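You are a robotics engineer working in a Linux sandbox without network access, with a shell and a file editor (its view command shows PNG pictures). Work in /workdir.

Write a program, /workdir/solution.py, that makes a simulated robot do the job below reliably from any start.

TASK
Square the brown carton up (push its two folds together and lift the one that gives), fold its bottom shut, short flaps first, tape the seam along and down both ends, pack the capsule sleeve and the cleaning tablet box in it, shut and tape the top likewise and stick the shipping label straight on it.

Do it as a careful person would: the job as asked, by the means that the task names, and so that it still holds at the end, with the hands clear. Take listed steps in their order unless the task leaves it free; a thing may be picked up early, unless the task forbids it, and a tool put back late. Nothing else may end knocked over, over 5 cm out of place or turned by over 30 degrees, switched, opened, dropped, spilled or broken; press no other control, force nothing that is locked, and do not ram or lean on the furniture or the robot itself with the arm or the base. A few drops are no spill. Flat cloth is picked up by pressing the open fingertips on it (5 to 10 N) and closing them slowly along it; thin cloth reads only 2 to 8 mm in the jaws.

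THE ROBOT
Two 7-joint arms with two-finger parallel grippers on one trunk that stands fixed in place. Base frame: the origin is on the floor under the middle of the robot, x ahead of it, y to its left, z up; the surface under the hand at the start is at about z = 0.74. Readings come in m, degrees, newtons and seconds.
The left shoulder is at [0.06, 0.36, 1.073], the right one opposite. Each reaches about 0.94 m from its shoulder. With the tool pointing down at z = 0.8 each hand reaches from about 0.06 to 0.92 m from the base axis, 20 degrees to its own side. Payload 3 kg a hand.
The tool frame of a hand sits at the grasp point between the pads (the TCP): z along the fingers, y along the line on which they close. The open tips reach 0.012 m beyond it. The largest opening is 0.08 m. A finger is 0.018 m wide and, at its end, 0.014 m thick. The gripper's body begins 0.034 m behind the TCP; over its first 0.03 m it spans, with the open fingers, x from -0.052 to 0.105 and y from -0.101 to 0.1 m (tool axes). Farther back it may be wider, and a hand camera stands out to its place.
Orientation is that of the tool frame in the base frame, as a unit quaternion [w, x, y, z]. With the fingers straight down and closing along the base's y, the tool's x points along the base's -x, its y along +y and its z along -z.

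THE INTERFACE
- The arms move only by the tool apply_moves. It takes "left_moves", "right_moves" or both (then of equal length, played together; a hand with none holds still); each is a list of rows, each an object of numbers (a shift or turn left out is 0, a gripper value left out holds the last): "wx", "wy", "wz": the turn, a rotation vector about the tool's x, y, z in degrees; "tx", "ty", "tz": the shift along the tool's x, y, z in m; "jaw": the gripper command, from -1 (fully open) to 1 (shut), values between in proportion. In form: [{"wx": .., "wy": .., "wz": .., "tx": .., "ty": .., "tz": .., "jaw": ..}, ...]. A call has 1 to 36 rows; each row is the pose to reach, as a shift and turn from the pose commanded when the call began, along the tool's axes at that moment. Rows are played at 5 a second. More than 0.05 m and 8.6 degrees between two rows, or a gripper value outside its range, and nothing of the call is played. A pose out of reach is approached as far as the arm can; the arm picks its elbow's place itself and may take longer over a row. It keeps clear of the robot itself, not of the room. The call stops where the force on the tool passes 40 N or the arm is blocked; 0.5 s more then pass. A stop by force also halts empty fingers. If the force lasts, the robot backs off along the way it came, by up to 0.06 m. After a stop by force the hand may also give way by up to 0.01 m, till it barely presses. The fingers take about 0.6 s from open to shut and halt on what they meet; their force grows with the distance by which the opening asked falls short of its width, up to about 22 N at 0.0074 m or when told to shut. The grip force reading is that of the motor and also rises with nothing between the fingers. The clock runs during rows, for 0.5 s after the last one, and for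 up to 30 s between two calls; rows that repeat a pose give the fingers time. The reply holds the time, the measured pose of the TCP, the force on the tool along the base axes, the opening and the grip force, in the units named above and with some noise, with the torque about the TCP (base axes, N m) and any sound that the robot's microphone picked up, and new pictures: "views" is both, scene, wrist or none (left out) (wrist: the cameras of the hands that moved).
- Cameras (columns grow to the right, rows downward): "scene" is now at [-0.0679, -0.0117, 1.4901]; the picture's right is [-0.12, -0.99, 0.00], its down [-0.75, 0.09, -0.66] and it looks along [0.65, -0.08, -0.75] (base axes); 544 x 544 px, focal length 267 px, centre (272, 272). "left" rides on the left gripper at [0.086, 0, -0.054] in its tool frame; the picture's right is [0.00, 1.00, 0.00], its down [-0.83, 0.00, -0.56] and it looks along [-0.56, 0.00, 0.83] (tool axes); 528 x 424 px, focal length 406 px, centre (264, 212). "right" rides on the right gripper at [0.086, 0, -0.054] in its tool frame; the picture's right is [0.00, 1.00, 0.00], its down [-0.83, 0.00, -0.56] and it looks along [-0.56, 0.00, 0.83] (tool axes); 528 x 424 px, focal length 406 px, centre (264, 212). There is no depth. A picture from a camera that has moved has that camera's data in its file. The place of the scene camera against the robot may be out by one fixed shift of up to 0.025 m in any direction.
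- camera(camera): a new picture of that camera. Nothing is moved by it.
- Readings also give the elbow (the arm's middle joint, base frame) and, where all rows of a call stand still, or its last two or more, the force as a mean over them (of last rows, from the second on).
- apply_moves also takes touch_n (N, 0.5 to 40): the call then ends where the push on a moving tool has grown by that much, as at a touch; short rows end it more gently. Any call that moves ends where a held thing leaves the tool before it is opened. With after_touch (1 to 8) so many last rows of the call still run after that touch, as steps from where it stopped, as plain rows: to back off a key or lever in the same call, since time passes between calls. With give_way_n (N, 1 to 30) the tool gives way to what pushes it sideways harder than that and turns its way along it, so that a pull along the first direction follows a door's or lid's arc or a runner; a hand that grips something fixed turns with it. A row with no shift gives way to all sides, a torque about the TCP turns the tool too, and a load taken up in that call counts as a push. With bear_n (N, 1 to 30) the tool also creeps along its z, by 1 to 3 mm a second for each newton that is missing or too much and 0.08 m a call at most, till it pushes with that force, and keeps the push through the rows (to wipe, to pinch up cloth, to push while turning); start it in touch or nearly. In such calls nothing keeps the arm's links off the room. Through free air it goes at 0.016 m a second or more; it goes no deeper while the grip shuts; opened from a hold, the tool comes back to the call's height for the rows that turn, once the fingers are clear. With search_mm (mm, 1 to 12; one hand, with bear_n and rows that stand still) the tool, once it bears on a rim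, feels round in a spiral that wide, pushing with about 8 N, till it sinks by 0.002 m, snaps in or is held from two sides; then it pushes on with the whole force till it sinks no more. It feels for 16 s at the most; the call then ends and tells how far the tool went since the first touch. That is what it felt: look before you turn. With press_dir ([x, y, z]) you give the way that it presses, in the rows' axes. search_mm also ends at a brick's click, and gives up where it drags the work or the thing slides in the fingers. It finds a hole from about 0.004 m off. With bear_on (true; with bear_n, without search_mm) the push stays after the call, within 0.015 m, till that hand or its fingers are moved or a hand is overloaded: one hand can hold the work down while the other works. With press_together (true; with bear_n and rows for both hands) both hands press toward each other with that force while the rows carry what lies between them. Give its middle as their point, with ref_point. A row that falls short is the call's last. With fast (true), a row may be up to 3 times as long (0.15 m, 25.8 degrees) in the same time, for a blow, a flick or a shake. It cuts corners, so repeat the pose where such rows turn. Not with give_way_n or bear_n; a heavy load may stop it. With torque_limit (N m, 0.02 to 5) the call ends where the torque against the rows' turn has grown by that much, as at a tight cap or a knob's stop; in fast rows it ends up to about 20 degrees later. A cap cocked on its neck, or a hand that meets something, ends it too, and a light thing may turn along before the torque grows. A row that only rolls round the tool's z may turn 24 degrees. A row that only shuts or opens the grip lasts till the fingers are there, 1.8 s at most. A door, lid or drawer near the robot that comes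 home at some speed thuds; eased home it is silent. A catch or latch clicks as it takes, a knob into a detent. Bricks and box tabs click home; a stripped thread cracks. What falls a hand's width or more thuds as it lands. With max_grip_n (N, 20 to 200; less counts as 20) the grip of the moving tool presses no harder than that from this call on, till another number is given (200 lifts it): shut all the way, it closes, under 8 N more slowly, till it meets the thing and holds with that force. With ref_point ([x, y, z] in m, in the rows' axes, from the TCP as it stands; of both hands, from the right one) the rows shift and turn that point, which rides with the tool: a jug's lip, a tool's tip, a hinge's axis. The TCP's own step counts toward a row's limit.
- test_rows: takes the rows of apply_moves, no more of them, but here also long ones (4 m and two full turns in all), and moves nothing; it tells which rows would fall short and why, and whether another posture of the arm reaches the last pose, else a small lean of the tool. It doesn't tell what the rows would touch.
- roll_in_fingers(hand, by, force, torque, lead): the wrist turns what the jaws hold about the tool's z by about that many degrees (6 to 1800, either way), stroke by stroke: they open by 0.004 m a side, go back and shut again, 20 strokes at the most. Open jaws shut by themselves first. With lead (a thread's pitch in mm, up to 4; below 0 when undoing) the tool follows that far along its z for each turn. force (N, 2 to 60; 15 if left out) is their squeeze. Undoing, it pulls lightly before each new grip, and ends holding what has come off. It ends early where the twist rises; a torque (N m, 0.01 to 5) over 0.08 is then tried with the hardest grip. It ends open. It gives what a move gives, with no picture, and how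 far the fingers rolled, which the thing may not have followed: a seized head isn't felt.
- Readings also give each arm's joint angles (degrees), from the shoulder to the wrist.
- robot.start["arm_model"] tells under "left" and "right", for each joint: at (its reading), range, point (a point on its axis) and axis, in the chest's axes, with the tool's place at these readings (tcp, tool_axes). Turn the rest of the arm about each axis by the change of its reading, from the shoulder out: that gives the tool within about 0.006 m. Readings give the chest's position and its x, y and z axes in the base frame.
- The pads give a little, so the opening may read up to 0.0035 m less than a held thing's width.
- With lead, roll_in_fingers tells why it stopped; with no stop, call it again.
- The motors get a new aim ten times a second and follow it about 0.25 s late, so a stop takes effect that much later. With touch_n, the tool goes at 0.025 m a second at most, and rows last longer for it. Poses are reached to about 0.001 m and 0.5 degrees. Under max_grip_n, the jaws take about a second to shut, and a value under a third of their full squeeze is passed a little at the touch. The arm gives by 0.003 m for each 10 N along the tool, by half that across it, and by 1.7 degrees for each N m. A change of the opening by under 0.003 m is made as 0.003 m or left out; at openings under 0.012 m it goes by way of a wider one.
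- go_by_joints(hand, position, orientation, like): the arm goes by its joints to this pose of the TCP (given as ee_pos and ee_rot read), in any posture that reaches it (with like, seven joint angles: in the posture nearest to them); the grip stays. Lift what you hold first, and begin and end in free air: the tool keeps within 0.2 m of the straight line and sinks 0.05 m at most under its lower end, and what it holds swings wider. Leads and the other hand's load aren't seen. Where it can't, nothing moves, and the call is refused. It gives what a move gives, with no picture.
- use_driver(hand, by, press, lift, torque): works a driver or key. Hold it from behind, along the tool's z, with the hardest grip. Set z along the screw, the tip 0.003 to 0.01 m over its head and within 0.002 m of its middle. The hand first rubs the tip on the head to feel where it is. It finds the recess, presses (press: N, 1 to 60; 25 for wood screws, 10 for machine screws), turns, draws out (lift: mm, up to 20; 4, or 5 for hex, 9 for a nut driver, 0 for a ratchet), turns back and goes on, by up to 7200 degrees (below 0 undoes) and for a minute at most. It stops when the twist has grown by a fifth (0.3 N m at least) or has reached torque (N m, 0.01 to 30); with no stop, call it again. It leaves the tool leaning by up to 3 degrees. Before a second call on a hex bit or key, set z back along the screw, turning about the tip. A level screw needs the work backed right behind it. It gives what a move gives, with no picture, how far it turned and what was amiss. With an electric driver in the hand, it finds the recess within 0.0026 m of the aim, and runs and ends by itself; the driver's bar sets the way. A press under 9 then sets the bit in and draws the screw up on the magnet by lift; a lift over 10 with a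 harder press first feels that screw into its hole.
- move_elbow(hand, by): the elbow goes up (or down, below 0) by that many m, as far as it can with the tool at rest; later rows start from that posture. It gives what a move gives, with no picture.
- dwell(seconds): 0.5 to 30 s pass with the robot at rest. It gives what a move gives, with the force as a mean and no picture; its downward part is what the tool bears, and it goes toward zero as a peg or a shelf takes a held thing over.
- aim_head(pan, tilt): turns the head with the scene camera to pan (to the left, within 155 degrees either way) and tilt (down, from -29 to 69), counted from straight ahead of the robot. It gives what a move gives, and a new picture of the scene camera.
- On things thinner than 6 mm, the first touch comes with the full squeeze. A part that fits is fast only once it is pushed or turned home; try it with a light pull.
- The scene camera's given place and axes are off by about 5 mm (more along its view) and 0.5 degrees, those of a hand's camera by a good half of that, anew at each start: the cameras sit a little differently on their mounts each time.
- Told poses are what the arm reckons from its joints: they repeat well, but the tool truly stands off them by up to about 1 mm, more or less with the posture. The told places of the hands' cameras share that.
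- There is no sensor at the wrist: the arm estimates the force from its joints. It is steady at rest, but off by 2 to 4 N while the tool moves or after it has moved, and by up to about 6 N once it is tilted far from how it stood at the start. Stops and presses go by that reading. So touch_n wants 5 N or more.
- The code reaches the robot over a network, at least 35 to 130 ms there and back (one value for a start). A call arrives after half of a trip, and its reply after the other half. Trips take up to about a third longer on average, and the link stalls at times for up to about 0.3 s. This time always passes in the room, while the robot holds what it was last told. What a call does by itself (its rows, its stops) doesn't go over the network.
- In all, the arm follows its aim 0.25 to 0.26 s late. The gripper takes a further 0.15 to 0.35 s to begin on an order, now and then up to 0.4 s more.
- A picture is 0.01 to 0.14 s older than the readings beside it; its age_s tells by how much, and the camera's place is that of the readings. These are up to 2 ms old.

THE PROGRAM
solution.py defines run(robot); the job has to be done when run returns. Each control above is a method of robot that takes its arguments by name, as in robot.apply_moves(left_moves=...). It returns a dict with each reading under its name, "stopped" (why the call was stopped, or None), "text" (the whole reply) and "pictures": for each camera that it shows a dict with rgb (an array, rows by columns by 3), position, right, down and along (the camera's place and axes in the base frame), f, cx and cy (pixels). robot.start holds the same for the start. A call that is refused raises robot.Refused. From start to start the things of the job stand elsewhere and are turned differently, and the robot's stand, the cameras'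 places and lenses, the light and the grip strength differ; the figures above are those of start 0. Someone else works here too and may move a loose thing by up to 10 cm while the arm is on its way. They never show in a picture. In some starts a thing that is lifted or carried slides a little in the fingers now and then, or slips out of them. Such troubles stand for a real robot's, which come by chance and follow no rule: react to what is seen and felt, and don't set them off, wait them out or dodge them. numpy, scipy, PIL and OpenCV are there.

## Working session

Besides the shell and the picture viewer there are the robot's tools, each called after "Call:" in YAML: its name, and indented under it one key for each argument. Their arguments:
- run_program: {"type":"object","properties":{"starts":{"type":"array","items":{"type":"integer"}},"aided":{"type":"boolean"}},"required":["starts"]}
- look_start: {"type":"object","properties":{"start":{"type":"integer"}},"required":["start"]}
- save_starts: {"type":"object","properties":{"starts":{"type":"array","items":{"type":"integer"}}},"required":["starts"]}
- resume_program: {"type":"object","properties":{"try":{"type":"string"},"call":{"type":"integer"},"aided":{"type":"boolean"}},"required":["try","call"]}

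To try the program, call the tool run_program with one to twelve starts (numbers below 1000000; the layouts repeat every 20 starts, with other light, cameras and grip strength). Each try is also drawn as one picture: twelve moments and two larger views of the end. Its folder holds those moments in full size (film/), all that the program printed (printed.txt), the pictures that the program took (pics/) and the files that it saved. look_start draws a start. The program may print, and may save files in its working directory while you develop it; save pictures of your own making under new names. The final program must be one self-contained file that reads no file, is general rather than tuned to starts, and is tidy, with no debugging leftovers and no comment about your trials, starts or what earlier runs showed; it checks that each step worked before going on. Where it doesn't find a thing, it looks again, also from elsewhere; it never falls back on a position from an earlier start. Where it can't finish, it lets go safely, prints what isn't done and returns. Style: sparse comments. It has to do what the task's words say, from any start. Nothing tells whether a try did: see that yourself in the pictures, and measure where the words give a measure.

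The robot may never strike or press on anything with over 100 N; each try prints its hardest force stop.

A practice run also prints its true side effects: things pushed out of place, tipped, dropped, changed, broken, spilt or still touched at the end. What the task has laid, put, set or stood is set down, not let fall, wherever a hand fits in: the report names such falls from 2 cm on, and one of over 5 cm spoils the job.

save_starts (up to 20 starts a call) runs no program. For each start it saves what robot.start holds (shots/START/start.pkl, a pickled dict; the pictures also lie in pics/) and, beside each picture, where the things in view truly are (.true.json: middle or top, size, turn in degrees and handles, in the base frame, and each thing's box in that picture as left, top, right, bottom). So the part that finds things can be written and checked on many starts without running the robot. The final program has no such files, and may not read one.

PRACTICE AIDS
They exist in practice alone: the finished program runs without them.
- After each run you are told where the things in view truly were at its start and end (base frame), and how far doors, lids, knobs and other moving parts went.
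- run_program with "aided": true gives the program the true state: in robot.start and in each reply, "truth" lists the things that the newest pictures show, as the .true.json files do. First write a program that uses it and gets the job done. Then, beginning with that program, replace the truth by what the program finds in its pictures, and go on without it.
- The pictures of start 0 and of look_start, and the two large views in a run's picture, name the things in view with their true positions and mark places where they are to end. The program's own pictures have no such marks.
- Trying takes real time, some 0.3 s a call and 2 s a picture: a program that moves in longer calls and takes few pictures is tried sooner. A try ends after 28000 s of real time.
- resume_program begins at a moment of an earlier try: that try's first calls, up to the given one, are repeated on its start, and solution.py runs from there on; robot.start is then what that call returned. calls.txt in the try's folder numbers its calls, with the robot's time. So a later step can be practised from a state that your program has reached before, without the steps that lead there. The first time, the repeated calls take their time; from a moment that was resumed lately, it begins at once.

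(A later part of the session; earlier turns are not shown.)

```bash
cd /workdir && cat src/e_plan.py src/g_run.py
```

```text
HAND_POINTS = np.vstack([block((-0.022, 0.022), np.linspace(-0.1, 0.1, 7), (-0.036, -0.07, -0.11)),
                         block((0.05, 0.08, 0.108), (-0.013, 0.013), (-0.05, -0.082)),
                         block([-0.052], (-0.016, 0.016), (-0.043, -0.08)), disc(0, 0, 0.05, (-0.15, -0.22))[::3]])
CARRY = 0.12
CORNER, CELL, CELLS = V(0.15, -0.75, TABLE), 0.01, (80, 140, 32)
GRID = CORNER + CELL * np.moveaxis(np.indices(CELLS), 0, -1)
BODIES = {GUN: [block((-0.06, 0.09), (-0.012, 0.015), (TABLE, TABLE + 0.045)), disc(0.13, 0.026, 0.054, (TABLE, TABLE + 0.058)),
                block((0.17, 0.247), (-0.045, -0.005), (TABLE, TABLE + 0.058))],
          LABEL: feeder_shape(), CARTON: flat_shape(), **{name: goods_shape(name) for name in SIZE}}


def hand_points(poses, gap=0.0):
    points = np.vstack([HAND_POINTS, block((-0.009, 0.009), (-gap / 2 - 0.014, gap / 2 + 0.014), (0.012, -0.015))])
    return np.vstack([p + points @ r.T for p, r in poses])


def filled(corners, step=0.04):
    low, high = corners.min(0), corners.max(0)
    return block(*(np.linspace(a, b, int((b - a) / step) + 2) for a, b in zip(low, high)))


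def solid(parts, place):
    taken = np.zeros(CELLS, bool)
    for part in parts:
        outline, foot = np.int32(16 * (placed(part, place) - CORNER)[:, 1::-1] / CELL), np.zeros(CELLS[:2], np.uint8)
        cv2.fillConvexPoly(foot, cv2.convexHull(outline), 1, shift=4)
        taken |= (foot[..., None] > 0) & (GRID[..., 2] < part[:, 2].max() + CELL / 2)
    return taken


def traced(points):
    taken, cells = np.zeros(CELLS, bool), np.int32(np.round((points - CORNER) / CELL))
    taken[tuple(cells[np.all((cells >= 0) & (cells < CELLS), axis=1)].T)] = True
    return taken


class Room:
    """Tells how far points keep from the cells that are taken."""

    def __init__(self, *taken):
        taken = np.any(taken, axis=0)
        self.distance = CELL * (ndimage.distance_transform_edt(~taken) - ndimage.distance_transform_edt(taken))

    def clearance(self, points):
        return ndimage.map_coordinates(self.distance, ((points - CORNER) / CELL).T, order=1, mode="nearest").min()


def clutter(views, places):
    """The cells taken by things that are not part of the job. These are taken to rise backward from their foot."""
    ground, bare, covered = GRID[:, :, 0], np.zeros(CELLS[:2], bool), np.zeros(CELLS[:2], bool)
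    for view in views:
        known = np.any([view.draw(BODIES[name], place) for name, place in places.items()], axis=0)
        in_sight = (cv2.dilate(np.uint8(known), np.ones((15, 15))) == 0) & view.over_table
        bare |= view.sample(view.table * view.over_table, ground) > 0.5
        covered |= view.sample(in_sight, ground) > 0.99
    covered = ndimage.binary_closing(ndimage.binary_opening(covered & ~bare, np.ones((2, 2))), np.ones((1, 19))) & ~bare
    height = np.zeros(CELLS[:2])
    for i in range(1, CELLS[0]):
        height[i] = covered[i] * np.clip(height[i - 1] + 1.9 * CELL, 0.025, 0.27)
    return covered[..., None] & (GRID[..., 2] - TABLE <= height[..., None])


def lying_place(bench):
    return V(bench[0] + 0.025, bench[1], 0)


def flip_sweep(flip):
    """The points that the hands and the carton take up in a quarter turn, for several shares of it."""
    before, after = flip[:2]
    body = filled(block((-0.121, 0.121), (-HALF[1], HALF[1]), (-0.07, 0.07)), 0.07)
    if before != LYING:
        body = body[body[:, 0] > -0.07] @ rot(Y, 90).T
    elif after == UPRIGHT:
        body = body[body[:, 0] < 0.07]
    sweep = {}
    for k in (0, 0.3, 0.7, 1):
        poses = [flip_pose(h, flip, k, 0.01 * (0 < k < 1), out) for h in HANDS for out in ([0] if 0 < k < 1 else (0, 0.022))]
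        height = TABLE + (before - TABLE) * np.cos(k * np.pi / 2) + (after - TABLE) * np.sin(k * np.pi / 2)
        sweep[k] = np.vstack([hand_points(poses), body @ rot(Y, 90 * k).T + height * Z])
    return sweep


GUN_POINTS = np.vstack([filled(part, 0.03) for part in BODIES[GUN][::2]] + [BODIES[GUN][1]])
FLAT_POINTS = filled(block((-0.121, 0.121), (-0.17, 0.17), [TABLE + 0.005]))
SQUARING_SWEEP = np.vstack([hand_points([square_pose(h, a, -0.012 * (a < 5)) for a in (2, 20, 45, 70, 105)], 0.046 * (h == R)) for h in HANDS])
FLIP_SWEEPS = [flip_sweep(flip) for flip in FLIPS]
BENCH_SWEEPS = [
    FLIP_SWEEPS[0][1],
    hand_points([short_pose(UPRIGHT, h, a, 0.015 * (a == 0)) for h in HANDS for a in (0, 60, 100, 139)], 0.08),
    hand_points([long_pose(UPRIGHT, h, a) for h in HANDS for a in (-80, -10, 30, 92)], 0.06),
    hand_points([spread_pose(UPRIGHT, h, a) for h in HANDS for a in (60, 115)], 0.06),
    hand_points([hold_pose(UPRIGHT, y, 0) for y in (-0.053, 0.04)] + [gun_pose(UPRIGHT, 0.138, -0.045)]),
    filled(block((-0.03, 0.03), (0.1, 0.18), (UPRIGHT - 0.01, UPRIGHT + 0.05)))]
OPEN_CARTON = [block((-0.14, 0.14), (-HALF[1], HALF[1]), (TABLE, UPRIGHT + 0.09)),
               block((-HALF[0], HALF[0]), (-0.11, 0.11), (TABLE, UPRIGHT + 0.12))]


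def turning_sweeps(number, start, end):
    return [placed(points, part_way(start, end, k)) for k, points in FLIP_SWEEPS[number].items()]


def bench_sweeps(bench):
    lying = lying_place(bench)
    return [*(placed(points, bench) for points in BENCH_SWEEPS), *turning_sweeps(1, bench, lying), *turning_sweeps(2, lying, bench)]


def opening_sweeps(start, flat, bench):
    slide = [placed(FLAT_POINTS, part_way(start, flat, k)) for k in (0.5, 0.75, 1)] * bool(np.any(start != flat))
    return [placed(SQUARING_SWEEP, flat), *turning_sweeps(0, flat, bench)[:-1], *slide]


def lack(room, points, wanted=0.025):
    return max(0.0, wanted - room.clearance(points))


def crowding(room, sweeps):
    return 40 * sum(lack(room, points) ** 2 for points in sweeps)


def stretch(carton):
    """How far the carton stands beyond the line up to which the right arm gets behind its left end with ease."""
    return max(0, carton[0] - 0.43 + 0.7 * (carton[1] + 0.085))


def choose_bench(fixed, goods, edge):
    """Where the carton stands to be shut."""
    def cost(bench):
        x, y, yaw = bench
        sweeps = bench_sweeps(bench)
        return (crowding(fixed, sweeps) + 0.1 * lack(goods, np.vstack(sweeps)) + 0.6 * stretch(bench) + 0.3 * max(0, 0.43 - x)
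                + max(0, edge + 0.095 - x) + 0.0004 * abs(yaw + 2) + 0.02 * abs(y + 0.1))

    benches = block(np.arange(0.42, 0.47, 0.005), np.arange(-0.17, -0.045, 0.01), (-8, -5, -2, 1, 4))
    return min((bench for bench in benches if stretch(bench) < 0.02), key=cost)


def choose_flat(fixed, goods, edge, start, bench):
    """Where the flat carton is squared up: where it lies, if there is room and the elbows allow it."""
    def cost(flat):
        x, y, yaw = flat
        sweeps = opening_sweeps(start, flat, bench)
        folded = max(0, 0.405 + 0.0045 * abs(yaw - 2 + 40 * min(0, y)) - x)
        overhang = max(0, edge + 0.085 + 0.0017 * abs(yaw) - x)
        moved = 0.003 * np.any(flat != start) + 0.02 * np.linalg.norm((flat - start) * (1, 1, 0.002))
        return (crowding(fixed, sweeps) + 0.1 * lack(goods, np.vstack(sweeps), 0.015) + 2 * folded + 2 * overhang
                + 0.3 * max(0, y - 0.04) + 0.01 * max(0, abs(yaw) - 20) + max(0, x - 0.51) + moved)

    rough = sorted([start, *block(np.arange(0.4, 0.505, 0.015), np.arange(-0.18, 0.07, 0.015), range(-15, 21, 5))], key=cost)
    return max((climb(lambda flat: -cost(flat), flat, (0.007, 0.007, 2), 2) for flat in rough[:8]), key=lambda result: result[1])[0]


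def grasp_points(name, lean=28, roll=0):
    pose = grasp_pose(name, lean, roll)
    return hand_points([pose, shifted(pose, 0.05 * Z)], SIZE[name][1] + 0.022)


Way = collections.namedtuple("Way", "cramped hand end lean roll onward goal")


def grasps(name, place, room, leans=(28,)):
    """The ways to take a thing, the roomiest first. `end` is its place as seen from the end that is held."""
    ways = []
    for h, end, lean, roll in itertools.product(HANDS, (place, place + V(0, 0, 180)), leans, (0, 14, -14)):
        cramped = 2 * lack(room, placed(grasp_points(name, lean, roll), end), 0.02) + 0.02 * max(0, SIDE[h] * (MIDDLE - end[1]))
        ways.append(Way(cramped + 0.0005 * abs(roll) + 0.00005 * abs(lean), h, end, lean, roll, [], None))
    return sorted(ways, key=lambda way: way.cramped)


def bearing(h, place):
    """How far a thing is from a shoulder, and by how much it is turned from pointing at it."""
    dx, dy = 0.06 - place[0], 0.36 * SIDE[h] - place[1]
    return np.hypot(dx, dy), wrap(place[2] - np.degrees(np.arctan2(dy, dx)))


def carried(h, a, b, k):
    """The place of a thing on its way from a to b, turning the way round that the wrist can go."""
    place = part_way(a, b, k)
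    place[2] += part_way(bearing(h, a)[1], bearing(h, b)[1], k) - bearing(h, place)[1]
    return place


def packings(name, start, room, carton):
    for way in grasps(name, start, room):
        goals = {heading: carton + V(0, 0, 90 * heading) for heading in (-1, 1)}
        for heading, goal in sorted(goals.items(), key=lambda item: abs(bearing(way.hand, item[1])[1])):
            over = [levelled(on(carried(way.hand, way.end, goal, k), grasp_pose(name))) for k in (0, 0.5)]
            inside = [on(carton, pack_pose(1 if name == SLEEVE else -1, heading, z)) for z in (1.03, 0.87, 0.817)]
            yield way._replace(onward=over + inside)


def parkings(name, start, now, later, swept, edge):
    """Ways to set a thing down clear of the carton's path, where it can be taken again."""
    body, hand, upright = filled(BODIES[name][0], 0.03), grasp_points(name), grasp_points(name, 0)
    ways, takes = [], grasps(name, start, now, (0, 14, -14, 28))
    for h in HANDS:
        spots = []
        for place in block(np.arange(0.28, 0.72, 0.02), MIDDLE + SIDE[h] * np.arange(-0.1, 0.51, 0.02), range(-180, 180, 30)):
            (reach, turn), points = bearing(h, place), placed(body, place)
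            to_wrist = reach + 0.17 * np.cos(np.radians(turn))
            if reach > 0.28 and to_wrist < 0.73 and abs(turn) < 95 and points[:, 0].min() > edge + 0.015 and now.clearance(points) > 0.01:
                cramped = 2 * lack(swept, points, 0.03) + lack(now, points) + lack(later, placed(hand, place), 0.03)
                spots.append((cramped + lack(now, placed(upright, place), 0.02) + 0.03 * max(0, reach - 0.55), place))
        for (cost, place), way in itertools.product(sorted(spots, key=lambda spot: spot[0])[:100], takes):
            if way.hand == h:
                effort = np.linalg.norm(wrap(place - way.end) * (0.005, 0.005, 3e-5))
                ways.append(way._replace(cramped=way.cramped + cost + effort, goal=place))
    for way in sorted(ways, key=lambda way: way.cramped):
        places, load = [carried(way.hand, way.end, way.goal, k) for k in steps(0, 1, 0.125)], np.vstack([grasp_points(name, way.lean), body])
        if min(now.clearance(placed(load + CARRY * Z, place)) for place in places) > 0.015 and now.clearance(placed(load, way.goal)) > 0.008:
            *over, pose = [on(place, grasp_pose(name, way.lean)) for place in (*places[1::2], way.goal)]
            yield way._replace(onward=[*(shifted(p, CARRY * Z) for p in over), pose, levelled(pose)])


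def taking_poses(name, way):
    return on(way.end, grasp_pose(name, way.lean, way.roll)), shifted(on(way.end, grasp_pose(name, way.lean)), CARRY * Z)


def first_in_reach(name, ways, arms):
    tried = collections.Counter()
    for way in ways:
        kind, arm = (way.hand, way.end[2], way.lean, way.roll), arms[way.hand]
        pose, lifted = taking_poses(name, way)
        if not tried[kind] and arm.posture([levelled(pose), pose, lifted])[1] < 4:
            tried[kind] = 99
        tried[kind] += 1
        if tried[kind] < 4 and arm.posture([levelled(pose), pose, lifted, *way.onward])[1] > 4:
            return way


def choose_peeling(label, carton, room, arms, blocked):
    """The hand that takes the label, its swing and its pitch."""
    def rating(way):
        h, swing, pitch = way
        peel = peel_poses(h, swing, label, pitch)
        margin = min(arms[h].posture(poses)[1] for poses in ([levelled(peel[0]), *peel], lay_poses(h, swing, carton)))
        by_other_arm = swing == 0 and bearing(OTHER[h], peel[0][0] - 0.25 * peel[0][1][:, 2])[0] < 0.25
        cramped = lack(room, hand_points(peel[1:3] + peel[-3:-2], 0.045), 0.02)
        return min(margin, 15) - 0.1 * swing - 15 * by_other_arm - 1500 * cramped - 50 * (way in blocked)

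    return max(((h, *angles) for h in (R, L) for angles in ((0, 45), (25, 58))), key=rating)


def run(robot):
    job = Job(robot)
    plan, done = job.steps(), 0
    try:
        while done < len(plan) and job.carry_out(plan[max(0, done - 1)], plan[done]):
            done += 1
    finally:
        job.withdraw()
        print("Not done: " + "; ".join(step.what for step in plan[done:]) if done < len(plan) else "The job is done.")
```

```bash
cd /workdir && sed -n 1,270p src/f_job.py
```

```text
SHAPES = {CARTON: flat_shape, GUN: gun_shape, LABEL: label_shape,
          SLEEVE: partial(goods_shape, SLEEVE), TABLETS: partial(goods_shape, TABLETS)}
FLAP_STATES = ((0, 0), (85, 0), (85, 50), (90, 90), (0, -64), (85, -64))
Load = collections.namedtuple("Load", "name least_gap place way_back like", defaults=[None])
Step = collections.namedtuple("Step", "what do check ready", defaults=[lambda: None, None])


class Job:
    def __init__(self, robot):
        self.robot, self.bot = robot, Bot(robot)
        self.lenses = {camera: Lens() for camera in HANDS}
        self.places, self.shapes, self.edge, self.clutter, self.bench = {}, {}, 0.0, None, None
        self.held, self.blocked, self.doubted = {}, set(), np.zeros(3)
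        self.seen, self.strips, self.peeling = None, [], None
        self.gun_load, self.gun_retreat, self.gun_shift = None, [], 0.0

    def picture(self, camera):
        return self.robot.camera(camera=camera)["pictures"][camera]

    def view(self, camera):
        self.seen = View(self.picture(camera), self.lenses[camera], self.edge, self.bot.gap(camera))
        return self.seen

    def home(self, hands=(R, L)):
        for h in hands:
            if np.linalg.norm(self.bot.aim[h][0] - HOME[h][0]) > 0.01:
                self.bot.enter({h: [HOME[h]]})

    def alone(self, h, poses, gap):
        self.home([OTHER[h]])
        self.bot.enter({h: poses}, {h: gap})

    def look(self, target, distance, lean=20):
        h = L if target[1] > (-0.2 if target[0] < 0.55 else -0.03) else R
        h = OTHER[h] if h in self.held else h
        self.alone(h, [view_pose(h, target, distance, lean)], 0.08)
        return self.view(h)

    def search(self, name, shape, views):
        """Looks for a thing in these views and, while it isn't found, at the best guess and all over the table."""
        spots, guessing = [(0.45, -0.05), (0.5, -0.4), (0.5, 0.3), (0.65, -0.1)], False
        while True:
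            match, place = max((view.search(name, shape) for view in views), key=lambda result: result[0])
            if match > 0.5:
                return place
            guessing = match > 0.3 and not guessing
            if not (guessing or spots):
                raise Failed(f"the {name} wasn't found")
            x, y = place[:2] if guessing else spots.pop(0)
            views = [self.look(V(min(x, 0.7), y, TABLE), 0.42)]

    def locate(self, name, shape=None, extras=((),), play=0, near=None):
        """A close look at a thing. Gives its place, then the shape's arguments: one of extras, refined if it has play."""
        shape, place = shape or SHAPES[name], self.places[name] if near is None else near
        for lean in (20, 20, 30, 12):
            corners = placed(np.vstack(shape(*extras[0])), place)
            middle, span = (corners.max(0) + corners.min(0)) / 2, np.ptp(corners, axis=0)
            view = self.look(middle, 0.25 + 0.5 * span[2] + 0.3 * span[1], lean)
            fitted, match = view.fit(name, shape, [(*place, *extra) for extra in extras], (0.016, 0.016, 6, *[play] * len(extras[0])))
            self.note(name, fitted, match)
            if match > 0.65 and np.linalg.norm(fitted[:2] - place[:2]) < 0.04:
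                self.places[name], self.shapes[name] = fitted[:3], shape(*fitted[3:])
                return fitted
            place = fitted[:3] if match > 0.65 else self.search(name, partial(shape, *extras[0]), [view])
        raise Failed(f"the {name} doesn't look as it should")

    def confirm(self, name, h, slack=(0.014, 0.014, 10)):
        """A last look from right beside a thing. A place that was looked at anew after a doubt is trusted."""
        place = self.places[name]
        fitted, match = self.view(h).fit(name, lambda: self.shapes[name], [place], (0.006, 0.006, 3), 4, whole=False)
        self.note("confirm", name[:3], (fitted - place) * (1000, 1000, 1), match)
        if (match < 0.5 or np.any(abs(fitted - place) > slack)) and np.any(abs(self.doubted - place) > slack):
            self.doubted = place
            raise Failed(f"the {name} seems to have been moved")

    def note(self, *a):
        pass

    def see_tube(self, far=0.121):
        if abs(self.locate(CARTON, lambda lean: tube_shape(lean, far), [(0,)], 16)[3]) > 12:
            raise Failed("the carton isn't square")

    def see_flaps(self, z, short, long, goods=()):
        """Checks the standing carton, and puts it back on its spot if it has strayed."""
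        find = partial(self.locate, CARTON, partial(box_shape, z), sorted(FLAP_STATES, key=lambda state: state != (short, long)))
        place, angles = np.split(find(), [3])
        if np.any(np.sign(angles) != np.sign((short, long))):
            raise Failed("the flaps don't stand as they should")
        if np.any(abs(place - self.bench) > (0.016, 0.016, 6)) or stretch(place) > 0.026:
            self.flip((z, z, 0.035 * Z, 0))
            find()
        for name in goods:
            if not self.seen.holds(name, self.places[CARTON]):
                raise Failed(f"the {name} isn't in the carton")

    def see_tape(self, z):
        self.see_flaps(z, 90, 90)
        place = self.places[CARTON]
        self.bot.enter({h: [on(place, end_view(h, z))] for h in HANDS})
        contrast = [self.view(h).tape_contrast(place, SIDE[h], z + HALF[2] - 0.033) for h in HANDS]
        self.note("tails", tuple(contrast))
        if min(contrast) < 0.14 and self.strips.count(z) < 3:
            raise Failed("the tape doesn't run down both ends")

    def room(self, *names, extra=()):
        return Room(self.clutter, *extra, *(solid(BODIES[name], self.places[name]) for name in names))

    def both(self, place, pose, values, retry=True):
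        """Both hands follow pose(h, value). If a jolt stops them, they go on once from where they are."""
        paths = {h: [on(place, pose(h, v)) for v in values] for h in HANDS}
        try:
            self.bot.play(paths)
        except Failed:
            if not retry:
                raise
            self.both(place, pose, values[nearest(paths[R], self.bot.aim[R]):], False)

    def survey(self):
        self.bot.enter({h: [LOOKOUT[h]] for h in HANDS}, {h: 0.08 for h in HANDS})
        pictures = {h: [self.picture(h)] for h in HANDS}
        self.bot.move_all({h: [rolled(LOOKOUT[h], -SIDE[h] * a) for a in (15, 30, 45)] for h in HANDS})
        for h in HANDS:
            pictures[h].append(self.picture(h))
            self.lenses[h].calibrate(pictures[h], self.bot.gap(h))
        starts = sum((View(pictures[h][0], self.lenses[h]).table_starts() for h in HANDS), [])
        if len(starts) < 5:
            raise Failed("the table's edge wasn't found")
        self.edge = float(np.percentile(starts, 25))
        views = [View(pictures[h][i], self.lenses[h], self.edge) for i in (0, 1) for h in HANDS]
        self.places = {name: self.search(name, shape, views) for name, shape in SHAPES.items()}
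        self.clutter = clutter(views[:2], self.places)

    def choose_flat(self, *fixed):
        return choose_flat(self.room(GUN, LABEL, *fixed), self.room(*SIZE), self.edge, self.places[CARTON], self.bench)

    def plan_path(self):
        """Chooses the carton's spot. Gives the points that it and the hands pass on the way there, and at work there."""
        self.bench = choose_bench(self.room(GUN, LABEL), self.room(*SIZE), self.edge)
        return opening_sweeps(self.places[CARTON], self.choose_flat(), self.bench) + bench_sweeps(self.bench)

    def make_room(self):
        """Sets things aside if they lie in the carton's path, or could not be taken once it stands."""
        sweeps, gun, room = self.plan_path(), self.places[GUN], self.room(CARTON, *SIZE)
        shifts = [x - gun[0] for x in (0.48, 0.46, 0.44) if x > gun[0] + 0.05 and room.clearance(placed(GUN_POINTS, (x, *gun[1:]))) > 0.012]
        if self.gun_load or shifts and not self.gun_shift and crowding(self.room(GUN, LABEL), sweeps) > 0.02:
            self.locate(GUN)
            self.take_gun(*shifts[:1])
            self.put_gun_down()
            sweeps = self.plan_path()
        passed = np.vstack([*sweeps, placed(hand_points([gun_grasp()], 0.05), self.places[GUN])])
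        for name, others in ((TABLETS, ()), (SLEEVE, (TABLETS,))):
            later = self.room(GUN, LABEL, *others, extra=[solid(OPEN_CARTON, self.bench)])
            now = self.room(*(other for other in self.places if other != name))
            in_the_way = Room(solid(BODIES[name], self.places[name])).clearance(passed) < 0.014
            way = None if in_the_way else first_in_reach(name, packings(name, self.places[name], later, self.bench), self.bot.arms)
            if way is None or way.roll or way.cramped > 0.02:
                way = self.take_goods(name, parkings(name, self.locate(name), now, later, Room(traced(passed)), self.edge))
                self.set_down(way.hand, way.goal, *way.onward[:-1])

    def check_held(self, h):
        name, least_gap, *_ = self.held[h]
        if self.bot.gap(h) < least_gap or "left the tool" in str(self.bot.last["stopped"]):
            del self.held[h]
            self.places[name] = V(*self.bot.pose(h)[0][:2], self.places[name][2])
            raise Failed(f"the {name} slipped out")

    def set_down(self, h, place, *poses):
        *over, pose = poses
        self.bot.move(h, *over, shifted(pose, 0.05 * Z), shifted(pose, 0.025 * Z))
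        self.check_held(h)
        self.bot.creep(h, pose, touch_n=10)
        self.check_held(h)
        self.bot.jaws(h, self.bot.gap(h) + 0.024)
        self.places[self.held.pop(h).name], self.gun_load = place, None
        self.bot.move(h, shifted(pose, 0.05 * Z), over[-1])

    def take_goods(self, name, ways):
        way = first_in_reach(name, (way for way in ways if (way.hand, way.lean, way.roll) not in self.blocked), self.bot.arms)
        if way is None:
            raise Failed(f"the {name} is out of reach")
        bot, h, (pose, lifted) = self.bot, way.hand, taking_poses(name, way)
        self.note("take", h, str(way.end.round(2)), way.lean, way.roll, way.cramped, "" if way.goal is None else str(way.goal.round(2)))
        self.alone(h, [shifted(pose, 0.07 * Z), pose, lifted, *way.onward], SIZE[name][1] + 0.022)
        self.confirm(name, h)
        self.blocked.add((h, way.lean, way.roll))
        bot.lower(h, pose)
        self.blocked.clear()
        for width in SIZE[name][1:]:
            bot.jaws(h, width - 0.005)
            if bot.gap(h) > width - 0.003:
                break
        self.held[h] = Load(name, width - 0.0035, way.end, (lifted, pose))
        self.note("grip", bot.gap(h), bot.last[h + "_finger_force"])
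        bot.move(h, shifted(pose, 0.02 * Z), lifted)
        self.check_held(h)
        return way

    def slide_carton(self):
        for height in (0.0085, 0.0075, 0.007, 0.0065):
            start = self.locate(CARTON)
            flat = self.choose_flat(*SIZE)
            if np.linalg.norm((flat - start) * (1, 1, 0.003)) < 0.012:
                return
            h = L if start[1] + flat[1] > -0.1 else R
            over, press = (touch(V(0, 0, TABLE + z), down(), -Z, 0.08) for z in (0.03, height))
            self.alone(h, [on(start, over), on(flat, press)], 0.08)
            self.confirm(CARTON, h)
            self.bot.creep(h, on(start, press), touch_n=20)
            self.bot.play({h: path(self.bot.aim[h], [on(flat, press)], 0.008, 2)})
            self.bot.move(h, on(flat, over), raised(on(flat, over), 0.95))
            self.places[CARTON] = flat
        self.locate(CARTON)

    def square(self):
        self.slide_carton()
        bot, place = self.bot, self.places[CARTON]
        K = axes(place)[1]
        outside = {h: shifted(on(place, square_pose(h, 2)), K @ Y * SIDE[h] * 0.012) for h in HANDS}
        bot.enter({h: [shifted(outside[h], 0.012 * Z), *(on(place, square_pose(h, a)) for a in (45, 90))] for h in (R, L)}, {L: 0.0, R: 0.046})
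        self.confirm(CARTON, L, (0.05, 0.015, 6))
        bot.creep(L, shifted(outside[L], 0.003 * Z), step=0.002)
        bot.creep(L, shifted(outside[L], -0.005 * Z), step=0.0005, touch_n=6)
        error = np.clip(bot.pose(L)[0][2] + 0.0015 - outside[L][0][2], -0.002, 0.003) * Z

        def pose(h, a, press=0.003):
            return shifted(square_pose(h, a, push, press), error * (h == L))

        bot.move_all({L: [shifted(outside[L], error)], R: [outside[R]]}, step=0.005)
        push, rest = 0.0, bot.force(R)
        bot.creep(L, on(place, pose(L, 2)))
        for push in steps(-0.003, 0.03, 0.003):
            bot.creep(R, on(place, pose(R, 2)))
            if (rest - bot.force(R)) @ K @ Y > 18:
                break
        else:
            raise Failed("the fingers missed the folds")
        self.note("push", error[2], push, rest - bot.force(R))
        self.both(place, pose, steps(2, 131, 4))
        bot.dwell(25)
        bot.play({R: [on(place, pose(R, a, 0.001)) for a in steps(131, 94.5, 4)]})
        bot.creep(R, shifted(bot.aim[R], K @ V(0, -0.012, 0.008)), step=0.002)
        bot.move_all({h: [shifted(bot.aim[h], K @ V(0, SIDE[h] * 0.03, 0.1))] for h in HANDS})
        self.places[CARTON] = place + (*K[:2, 1] * 0.01, 0)

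    def flip(self, flip):
        start, end = self.places[CARTON], lying_place(self.bench) if flip[1] == LYING else self.bench

        def pose(h, k, lift=0.0, out=-0.002):
            return on(part_way(start, end, k), flip_pose(h, flip, k, lift, out))

        def play(values):
            self.bot.play({h: [pose(h, *v) for v in values] for h in HANDS})

        self.bot.enter({h: [pose(h, 0, 0.08, 0.045), pose(h, 0), pose(h, 0.3, 0.015), pose(h, 0.6, 0.015), pose(h, 1)] for h in (R, L)},
                       {h: 0.0 for h in HANDS})
        self.confirm(CARTON, L)
        self.bot.move_all({h: [pose(h, 0, 0, 0.0185)] for h in HANDS})
        play([(0, 0, out) for out in (0.0125, 0.0075, 0.0035, 0.0015, 0, -0.002, -0.002)])
        play([(0, lift) for lift in (0.002, 0.006, 0.011, 0.015)] + [(k * k * (3 - 2 * k), 0.015) for k in steps(0, 1, 1 / 25)]
             + [(1, lift) for lift in (0.011, 0.007, 0.004, 0.002, 0.0005, 0)])
        play([(1, 0, out) for out in (0.0005, 0.0035, 0.0115, 0.0215)] + [(1, up, 0.0215 + up / 4) for up in steps(0, 0.16, 0.04)])
        self.places[CARTON] = V(*end)

    def bend(self, pose, angles, gap, seconds, away, hover=0.015):
        """Both hands bend two opposite flaps together, so that the carton stays put, and hold them till the creases set."""
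        bot, place, (start, limit, back) = self.bot, self.places[CARTON], angles
        bot.enter({h: [on(place, shifted(pose(h, start, hover), 0.03 * Z)), *(on(place, pose(h, a)) for a in (start, 10, 90, limit))]
                   for h in (R, L)}, {h: gap for h in HANDS})
        self.confirm(CARTON, L)
        bot.move_all({h: [on(place, pose(h, start, hover))] for h in HANDS}, step=0.015)
```

```bash
cd /workdir && sed -n 271,520p src/f_job.py
```

```text
        self.both(place, lambda h, off: pose(h, start, off), hover * V(0.66, 0.33, 0.13, 0))
        self.both(place, pose, [*steps(start, -10, 4)] * (start < -10) + [*steps(max(start, -10), 40, 2.8), *steps(40, limit, 4.5)])
        bot.dwell(seconds)
        self.both(place, pose, steps(limit, back, 5))
        bot.move_all({h: [shifted(bot.aim[h], axes(place)[1] @ (away * (SIDE[h], SIDE[h], 1)))] for h in HANDS})

    def fold_short_flaps(self, z):
        self.bend(partial(short_pose, z), (0, 152 if z == UPSIDE_DOWN else 139, 65), 0.08, 25, V(0, 0.05, 0.13))

    def fold_long_flaps(self, z):
        self.bend(partial(long_pose, z), (0 if z == UPSIDE_DOWN else -75, 92, 30), 0.06, 20, V(-0.03, 0, 0.1))

    def spread_flaps(self):
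        self.bend(partial(spread_pose, UPRIGHT), (0, 115, 45), 0.06, 3, 0.1 * Z, 0.008)

    def gun_way(self, place):
        """The poses down to the gun, and the posture that they need if it lies close to the shoulder."""
        pose = on(place, gun_grasp())
        way = [shifted(pose, V(max(0.04, 0.49 - pose[0][0]), 0, 0.24)), shifted(pose, 0.05 * Z), pose]
        return way, ELBOW_OUT if self.bot.arms[R].posture(way)[1] < 9 else None

    def take_gun(self, shift=0.0):
        """Picks the gun up. It is to be put down again this far ahead of where it lay."""
        bot, ((high, above, pose), like) = self.bot, self.gun_way(self.places[GUN])
        bot.enter({R: [high, above, pose]}, {R: 0.05}, like)
        for roll in (0, -16, 16):
            pose = on(self.places[GUN], gun_grasp(roll))
            bot.move(R, shifted(pose, 0.05 * Z))
            self.confirm(GUN, R)
            if self.passes(partial(bot.lower, R, pose)):
                break
        else:
            raise Failed("the hand doesn't get down to the tape gun")
        bot.jaws(R, 0.0)
        if self.gun_load is None:
            self.gun_shift += shift
            place = self.places[GUN] + shift * X
            way, like = self.gun_way(place)
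            self.gun_load = Load(GUN, 0.015, place, way[::2], like)
        self.held[R] = self.gun_load
        bot.move(R, above, high)
        self.check_held(R)

    def put_gun_down(self):
        if self.gun_load.like:
            self.bot.enter({R: self.gun_load.way_back}, like=self.gun_load.like)
        self.set_down(R, self.gun_load.place, *self.gun_load.way_back)

    def tape(self, z):
        """The left hand holds the flaps down; the gun rolls up the left end, along the seam and down the right end."""
        bot, place, end, slid = self.bot, self.places[CARTON], HALF[1], 0.0

        def holding(along, *ups):
            return [on(place, hold_pose(z, along, up)) for up in ups]

        def roll(points):
            bot.heard = ""
            bot.play({R: [on(place, gun_pose(z, *point, slid=slid)) for point in points]})
            self.note("roll", bot.force(R), bot.heard)
            self.check_held(R)
            return bot.heard

        self.locate(GUN)
        self.home([R])
        bot.enter({L: holding(-0.053, 0.13, 0)}, like=WRIST_CLEAR)
        self.confirm(CARTON, L)
        bot.move(L, *holding(-0.053, 0.055), gap=0.08)
        bot.creep(L, *holding(-0.053, 0.02))
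        bot.creep(L, *holding(-0.053, -0.004), gap=0.06)
        self.note("hold", bot.last["left_joint angles"], bot.force(L), bot.last["right_finger_force"])
        self.take_gun(-self.gun_shift * (z == UPRIGHT))
        detour = [on(place, pose) for pose in gun_detour(z)]
        self.gun_retreat = detour[-2::-1]
        bot.move(R, *detour)
        self.note("gun", bot.last["right_joint angles"], bot.last["right_finger_force"])
        press = np.interp(bot.last["right_finger_force"], (24, 40), (0.005, 0.002)) + 0.003 * self.strips.count(z)
        for deep in press + V(0, 0.003, 0.006, 0.009):
            rise = [(end - deep - 0.6 * press * ramp(up, -0.045, 0) + 0.005 * ramp(up, 0, 0.015), up) for up in steps(-0.045, 0.027, 0.0036)]
            if "rip" in roll([(end + out - deep, -0.045) for out in steps(0.03, 0, 0.003)] + rise[:7]) and "rip" in roll(rise[7:]):
                break
            bot.move(R, shifted(bot.aim[R], 0.04 * Y), detour[-1], step=0.01)
        else:
            raise Failed("the tape didn't take")
        roll([(end - s - deep, 0.027) for s in (0.005, 0.01)] + [(end - 0.01 - deep, 0.025)])
        rest = bot.force(R)[2]
        for up in steps(0.025, 0, 0.0015):
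            bot.play({R: [on(place, gun_pose(z, end - 0.01 - deep, up))]})
            if bot.force(R)[2] > rest + 7:
                slid = up - 0.012
                break
        self.note("slid", slid, bot.force(R)[2] - rest)
        if "rip" not in roll([(end - s, 0.0095) for s in steps(0.01 + deep, 0.05, 0.003)]):
            raise Failed("the tape didn't take")
        bot.creep(L, *holding(-0.053, 0.02), step=0.005)
        bot.move(L, on(place, shifted(hold_pose(z, -0.05, 0.04), -0.11 * X)))
        self.gun_retreat = [on(place, gun_pose(z, -end - 0.13, 0.05, -110))]
        roll([(end - s, 0.0095, np.interp(s, (0.05, 0.19), (-85, -130))) for s in steps(0.05, 0.2, 0.006)])
        bot.move(L, *holding(0.04, 0.04, 0.008))
        bot.creep(L, *holding(0.04, -0.005))
        self.note("hold2", bot.force(L))
        roll([(-end - out, 0.0095, -130) for out in steps(-0.007, 0.024, 0.004)]
             + [(-end - 0.024, 0.0095 - 0.0145 * k, -130 - 30 * k) for k in steps(0, 1, 0.15)]
             + [(-end - out, -0.005, -160) for out in steps(0.024, 0.004 - press / 2, 0.003)])
        roll([(-end - 0.004 + press / 2, up, -160) for up in steps(-0.005, -0.042, 0.004)])
        if "snap" not in roll([(-end - out, -0.042, np.interp(out, (0.02, 0.06), (-160, -141))) for out in steps(0.004, 0.13, 0.008)]):
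            raise Failed("the tape wasn't cut")
        self.strips.append(z)
        bot.move_all({R: self.gun_retreat, L: holding(0.04, 0.1)})
        self.gun_retreat = []
        self.put_gun_down()

    def pack(self, name, others):
        bot, place = self.bot, self.places[CARTON]
        if self.seen.holds(name, place):
            return
        room = self.room(GUN, LABEL, *others, extra=[solid(OPEN_CARTON, place)])
        way = self.take_goods(name, packings(name, self.locate(name), room, place))
        h, (*over, inside) = way.hand, way.onward
        bot.move(h, *over)
        self.check_held(h)
        bot.lower(h, inside, 0.015)
        bot.jaws(h, self.held.pop(h).least_gap + 0.0095)
        bot.move(h, shifted(bot.aim[h], 0.03 * Z), raised(bot.aim[h], 1.0), step=0.025)

    def take_label(self):
        bot, label, place = self.bot, self.locate(LABEL), self.places[CARTON]
        room = self.room(GUN, extra=[solid(box_shape(UPRIGHT), place)])
        h, swing, pitch = self.peeling = choose_peeling(label, place, room, bot.arms, self.blocked)
        self.note("peel", *self.peeling)
        _, before, *bent, peeled, lifted = poses = peel_poses(h, swing, label, pitch)
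        self.blocked.add(self.peeling)
        bot.enter({L: [ASIDE]} if h == R else {R: [HOME[R]]})
        bot.enter({h: poses}, {h: 0.045})
        self.blocked.clear()
        self.confirm(LABEL, h)
        bot.move(h, before)
        bot.move(h, bent[0], step=0.01)
        bot.play({h: bent + bent[-1:] * 5}, {h: [*np.linspace(0.045, 0.014, len(bent))] + [0.0] * 5})
        self.held[h] = Load(LABEL, -1, label, (lifted, bent[-1]))
        bot.creep(h, peeled)
        bot.move(h, lifted, step=0.012)

    def stick_label(self):
        if not self.held:
            self.take_label()
        bot, place, (h, swing, _) = self.bot, self.places[CARTON], self.peeling
        *laying, free, away = poses = lay_poses(h, swing, place)
        other = OTHER[h]

        def dab(along, *ups):
            return [on(place, dab_pose(other, along, up)) for up in ups]

        bot.enter({h: poses})
        bot.enter({other: dab(0.11, 0.12) + dab(0.035, 0) + dab(-0.05, 0)}, {other: 0.03})
        bot.creep(h, *laying)
        bot.move(other, *dab(0.02, 0.02))
        bot.creep(other, *dab(0.02, -0.004))
        del self.held[h]
        bot.jaws(h, 0.012)
        bot.creep(h, free, step=0.002)
        bot.move(h, away)
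        self.home([h])
        for along in (0.02, 0.047, 0.0, -0.02, -0.047):
            bot.creep(other, *dab(along, 0.006, -0.004, -0.004, 0.006))
        bot.move(other, raised(bot.aim[other], 1.0))

    def see_label(self):
        place = self.places[CARTON]
        goal = V(*placed(LABEL_ACROSS * X, place)[:2], place[2] + 90)
        off = self.locate(LABEL, partial(label_shape, UPRIGHT + HALF[2]), near=goal) - goal
        if np.linalg.norm(off[:2]) > 0.03 or abs(wrap(off[2], 180)) > 8:
            raise Failed("the label isn't straight on the carton")

    def withdraw(self, keep=None):
        """Lifts the hands off the work, puts back what they hold, and takes them home."""
        bot, retreat, self.gun_retreat = self.bot, self.gun_retreat, []
        calmly = partial(contextlib.suppress, Failed, self.robot.Refused)
        bot.sync(*HANDS)
        for h in list(self.held):
            self.passes(partial(self.check_held, h))
        for pose in retreat and [shifted(bot.aim[R], 0.02 * Z), *retreat[nearest(retreat, bot.aim[R]):]]:
            with calmly():
                bot.move(R, pose, step=0.02)
        for h in sorted(HANDS, key=lambda h: -bot.aim[h][0][2]):
            back = shifted(bot.aim[h], 0.02 * Z - 0.015 * bot.aim[h][1][:, 2])
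            if back[0][2] < 1.03:
                with calmly():
                    bot.move(h, back, levelled(back), step=0.02)
        for h in sorted(HANDS, key=lambda h: h not in self.held):
            with calmly():
                if h in self.held and self.held[h].name != keep:
                    *_, place, way_back, like = self.held[h]
                    bot.enter({h: way_back}, like=like)
                    self.set_down(h, place, *way_back)
            with calmly():
                self.home([h])
            if h in self.held:
                self.passes(partial(self.check_held, h))

    def steps(self):
        flaps, bottom, top = partial(partial, self.see_flaps), UPSIDE_DOWN, UPRIGHT
        return [Step("look the table over", self.survey),
                Step("make room", self.make_room),
                Step("square the carton up", self.square, self.see_tube),
                Step("stand it bottom up", partial(self.flip, FLIPS[0]), flaps(bottom, 0, 0)),
                Step("fold the bottom's short flaps", partial(self.fold_short_flaps, bottom), flaps(bottom, 85, 0)),
                Step("fold the bottom's long flaps", partial(self.fold_long_flaps, bottom), flaps(bottom, 85, 50)),
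                Step("tape the bottom", partial(self.tape, bottom), partial(self.see_tape, bottom), flaps(bottom, 85, 50)),
                Step("lay the carton on its side", partial(self.flip, FLIPS[1]), partial(self.see_tube, HALF[2])),
                Step("stand it upright", partial(self.flip, FLIPS[2]), flaps(top, 0, 0)),
                Step("spread the top's long flaps", self.spread_flaps, flaps(top, 0, -64)),
                Step("pack the capsule sleeve", partial(self.pack, SLEEVE, [TABLETS]), flaps(top, 0, -64, [SLEEVE])),
                Step("pack the tablet box", partial(self.pack, TABLETS, []), flaps(top, 0, -64, SIZE)),
                Step("fold the top's short flaps", partial(self.fold_short_flaps, top), flaps(top, 85, -64)),
                Step("fold the top's long flaps", partial(self.fold_long_flaps, top), flaps(top, 85, 50)),
                Step("tape the top", partial(self.tape, top), partial(self.see_tape, top), flaps(top, 85, 50)),
                Step("stick the label on", self.stick_label, self.see_label)]

    def carry_out(self, before, step):
        """Does a step. After a trouble it looks whether the step before still stands, else whether this one came off."""
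        for attempt in range(5):
            try:
                if attempt and not self.passes(step.ready or before.check):
                    step.check()
                    return True
                step.do()
                step.check()
                return True
            except (Failed, self.robot.Refused) as trouble:
                print(f"Trouble in the step '{step.what}': {trouble}")
                self.note("trouble")
                self.withdraw(keep=LABEL)
        return False

    def passes(self, check):
        with contextlib.suppress(Failed):
            check()
            return True
        return False
```

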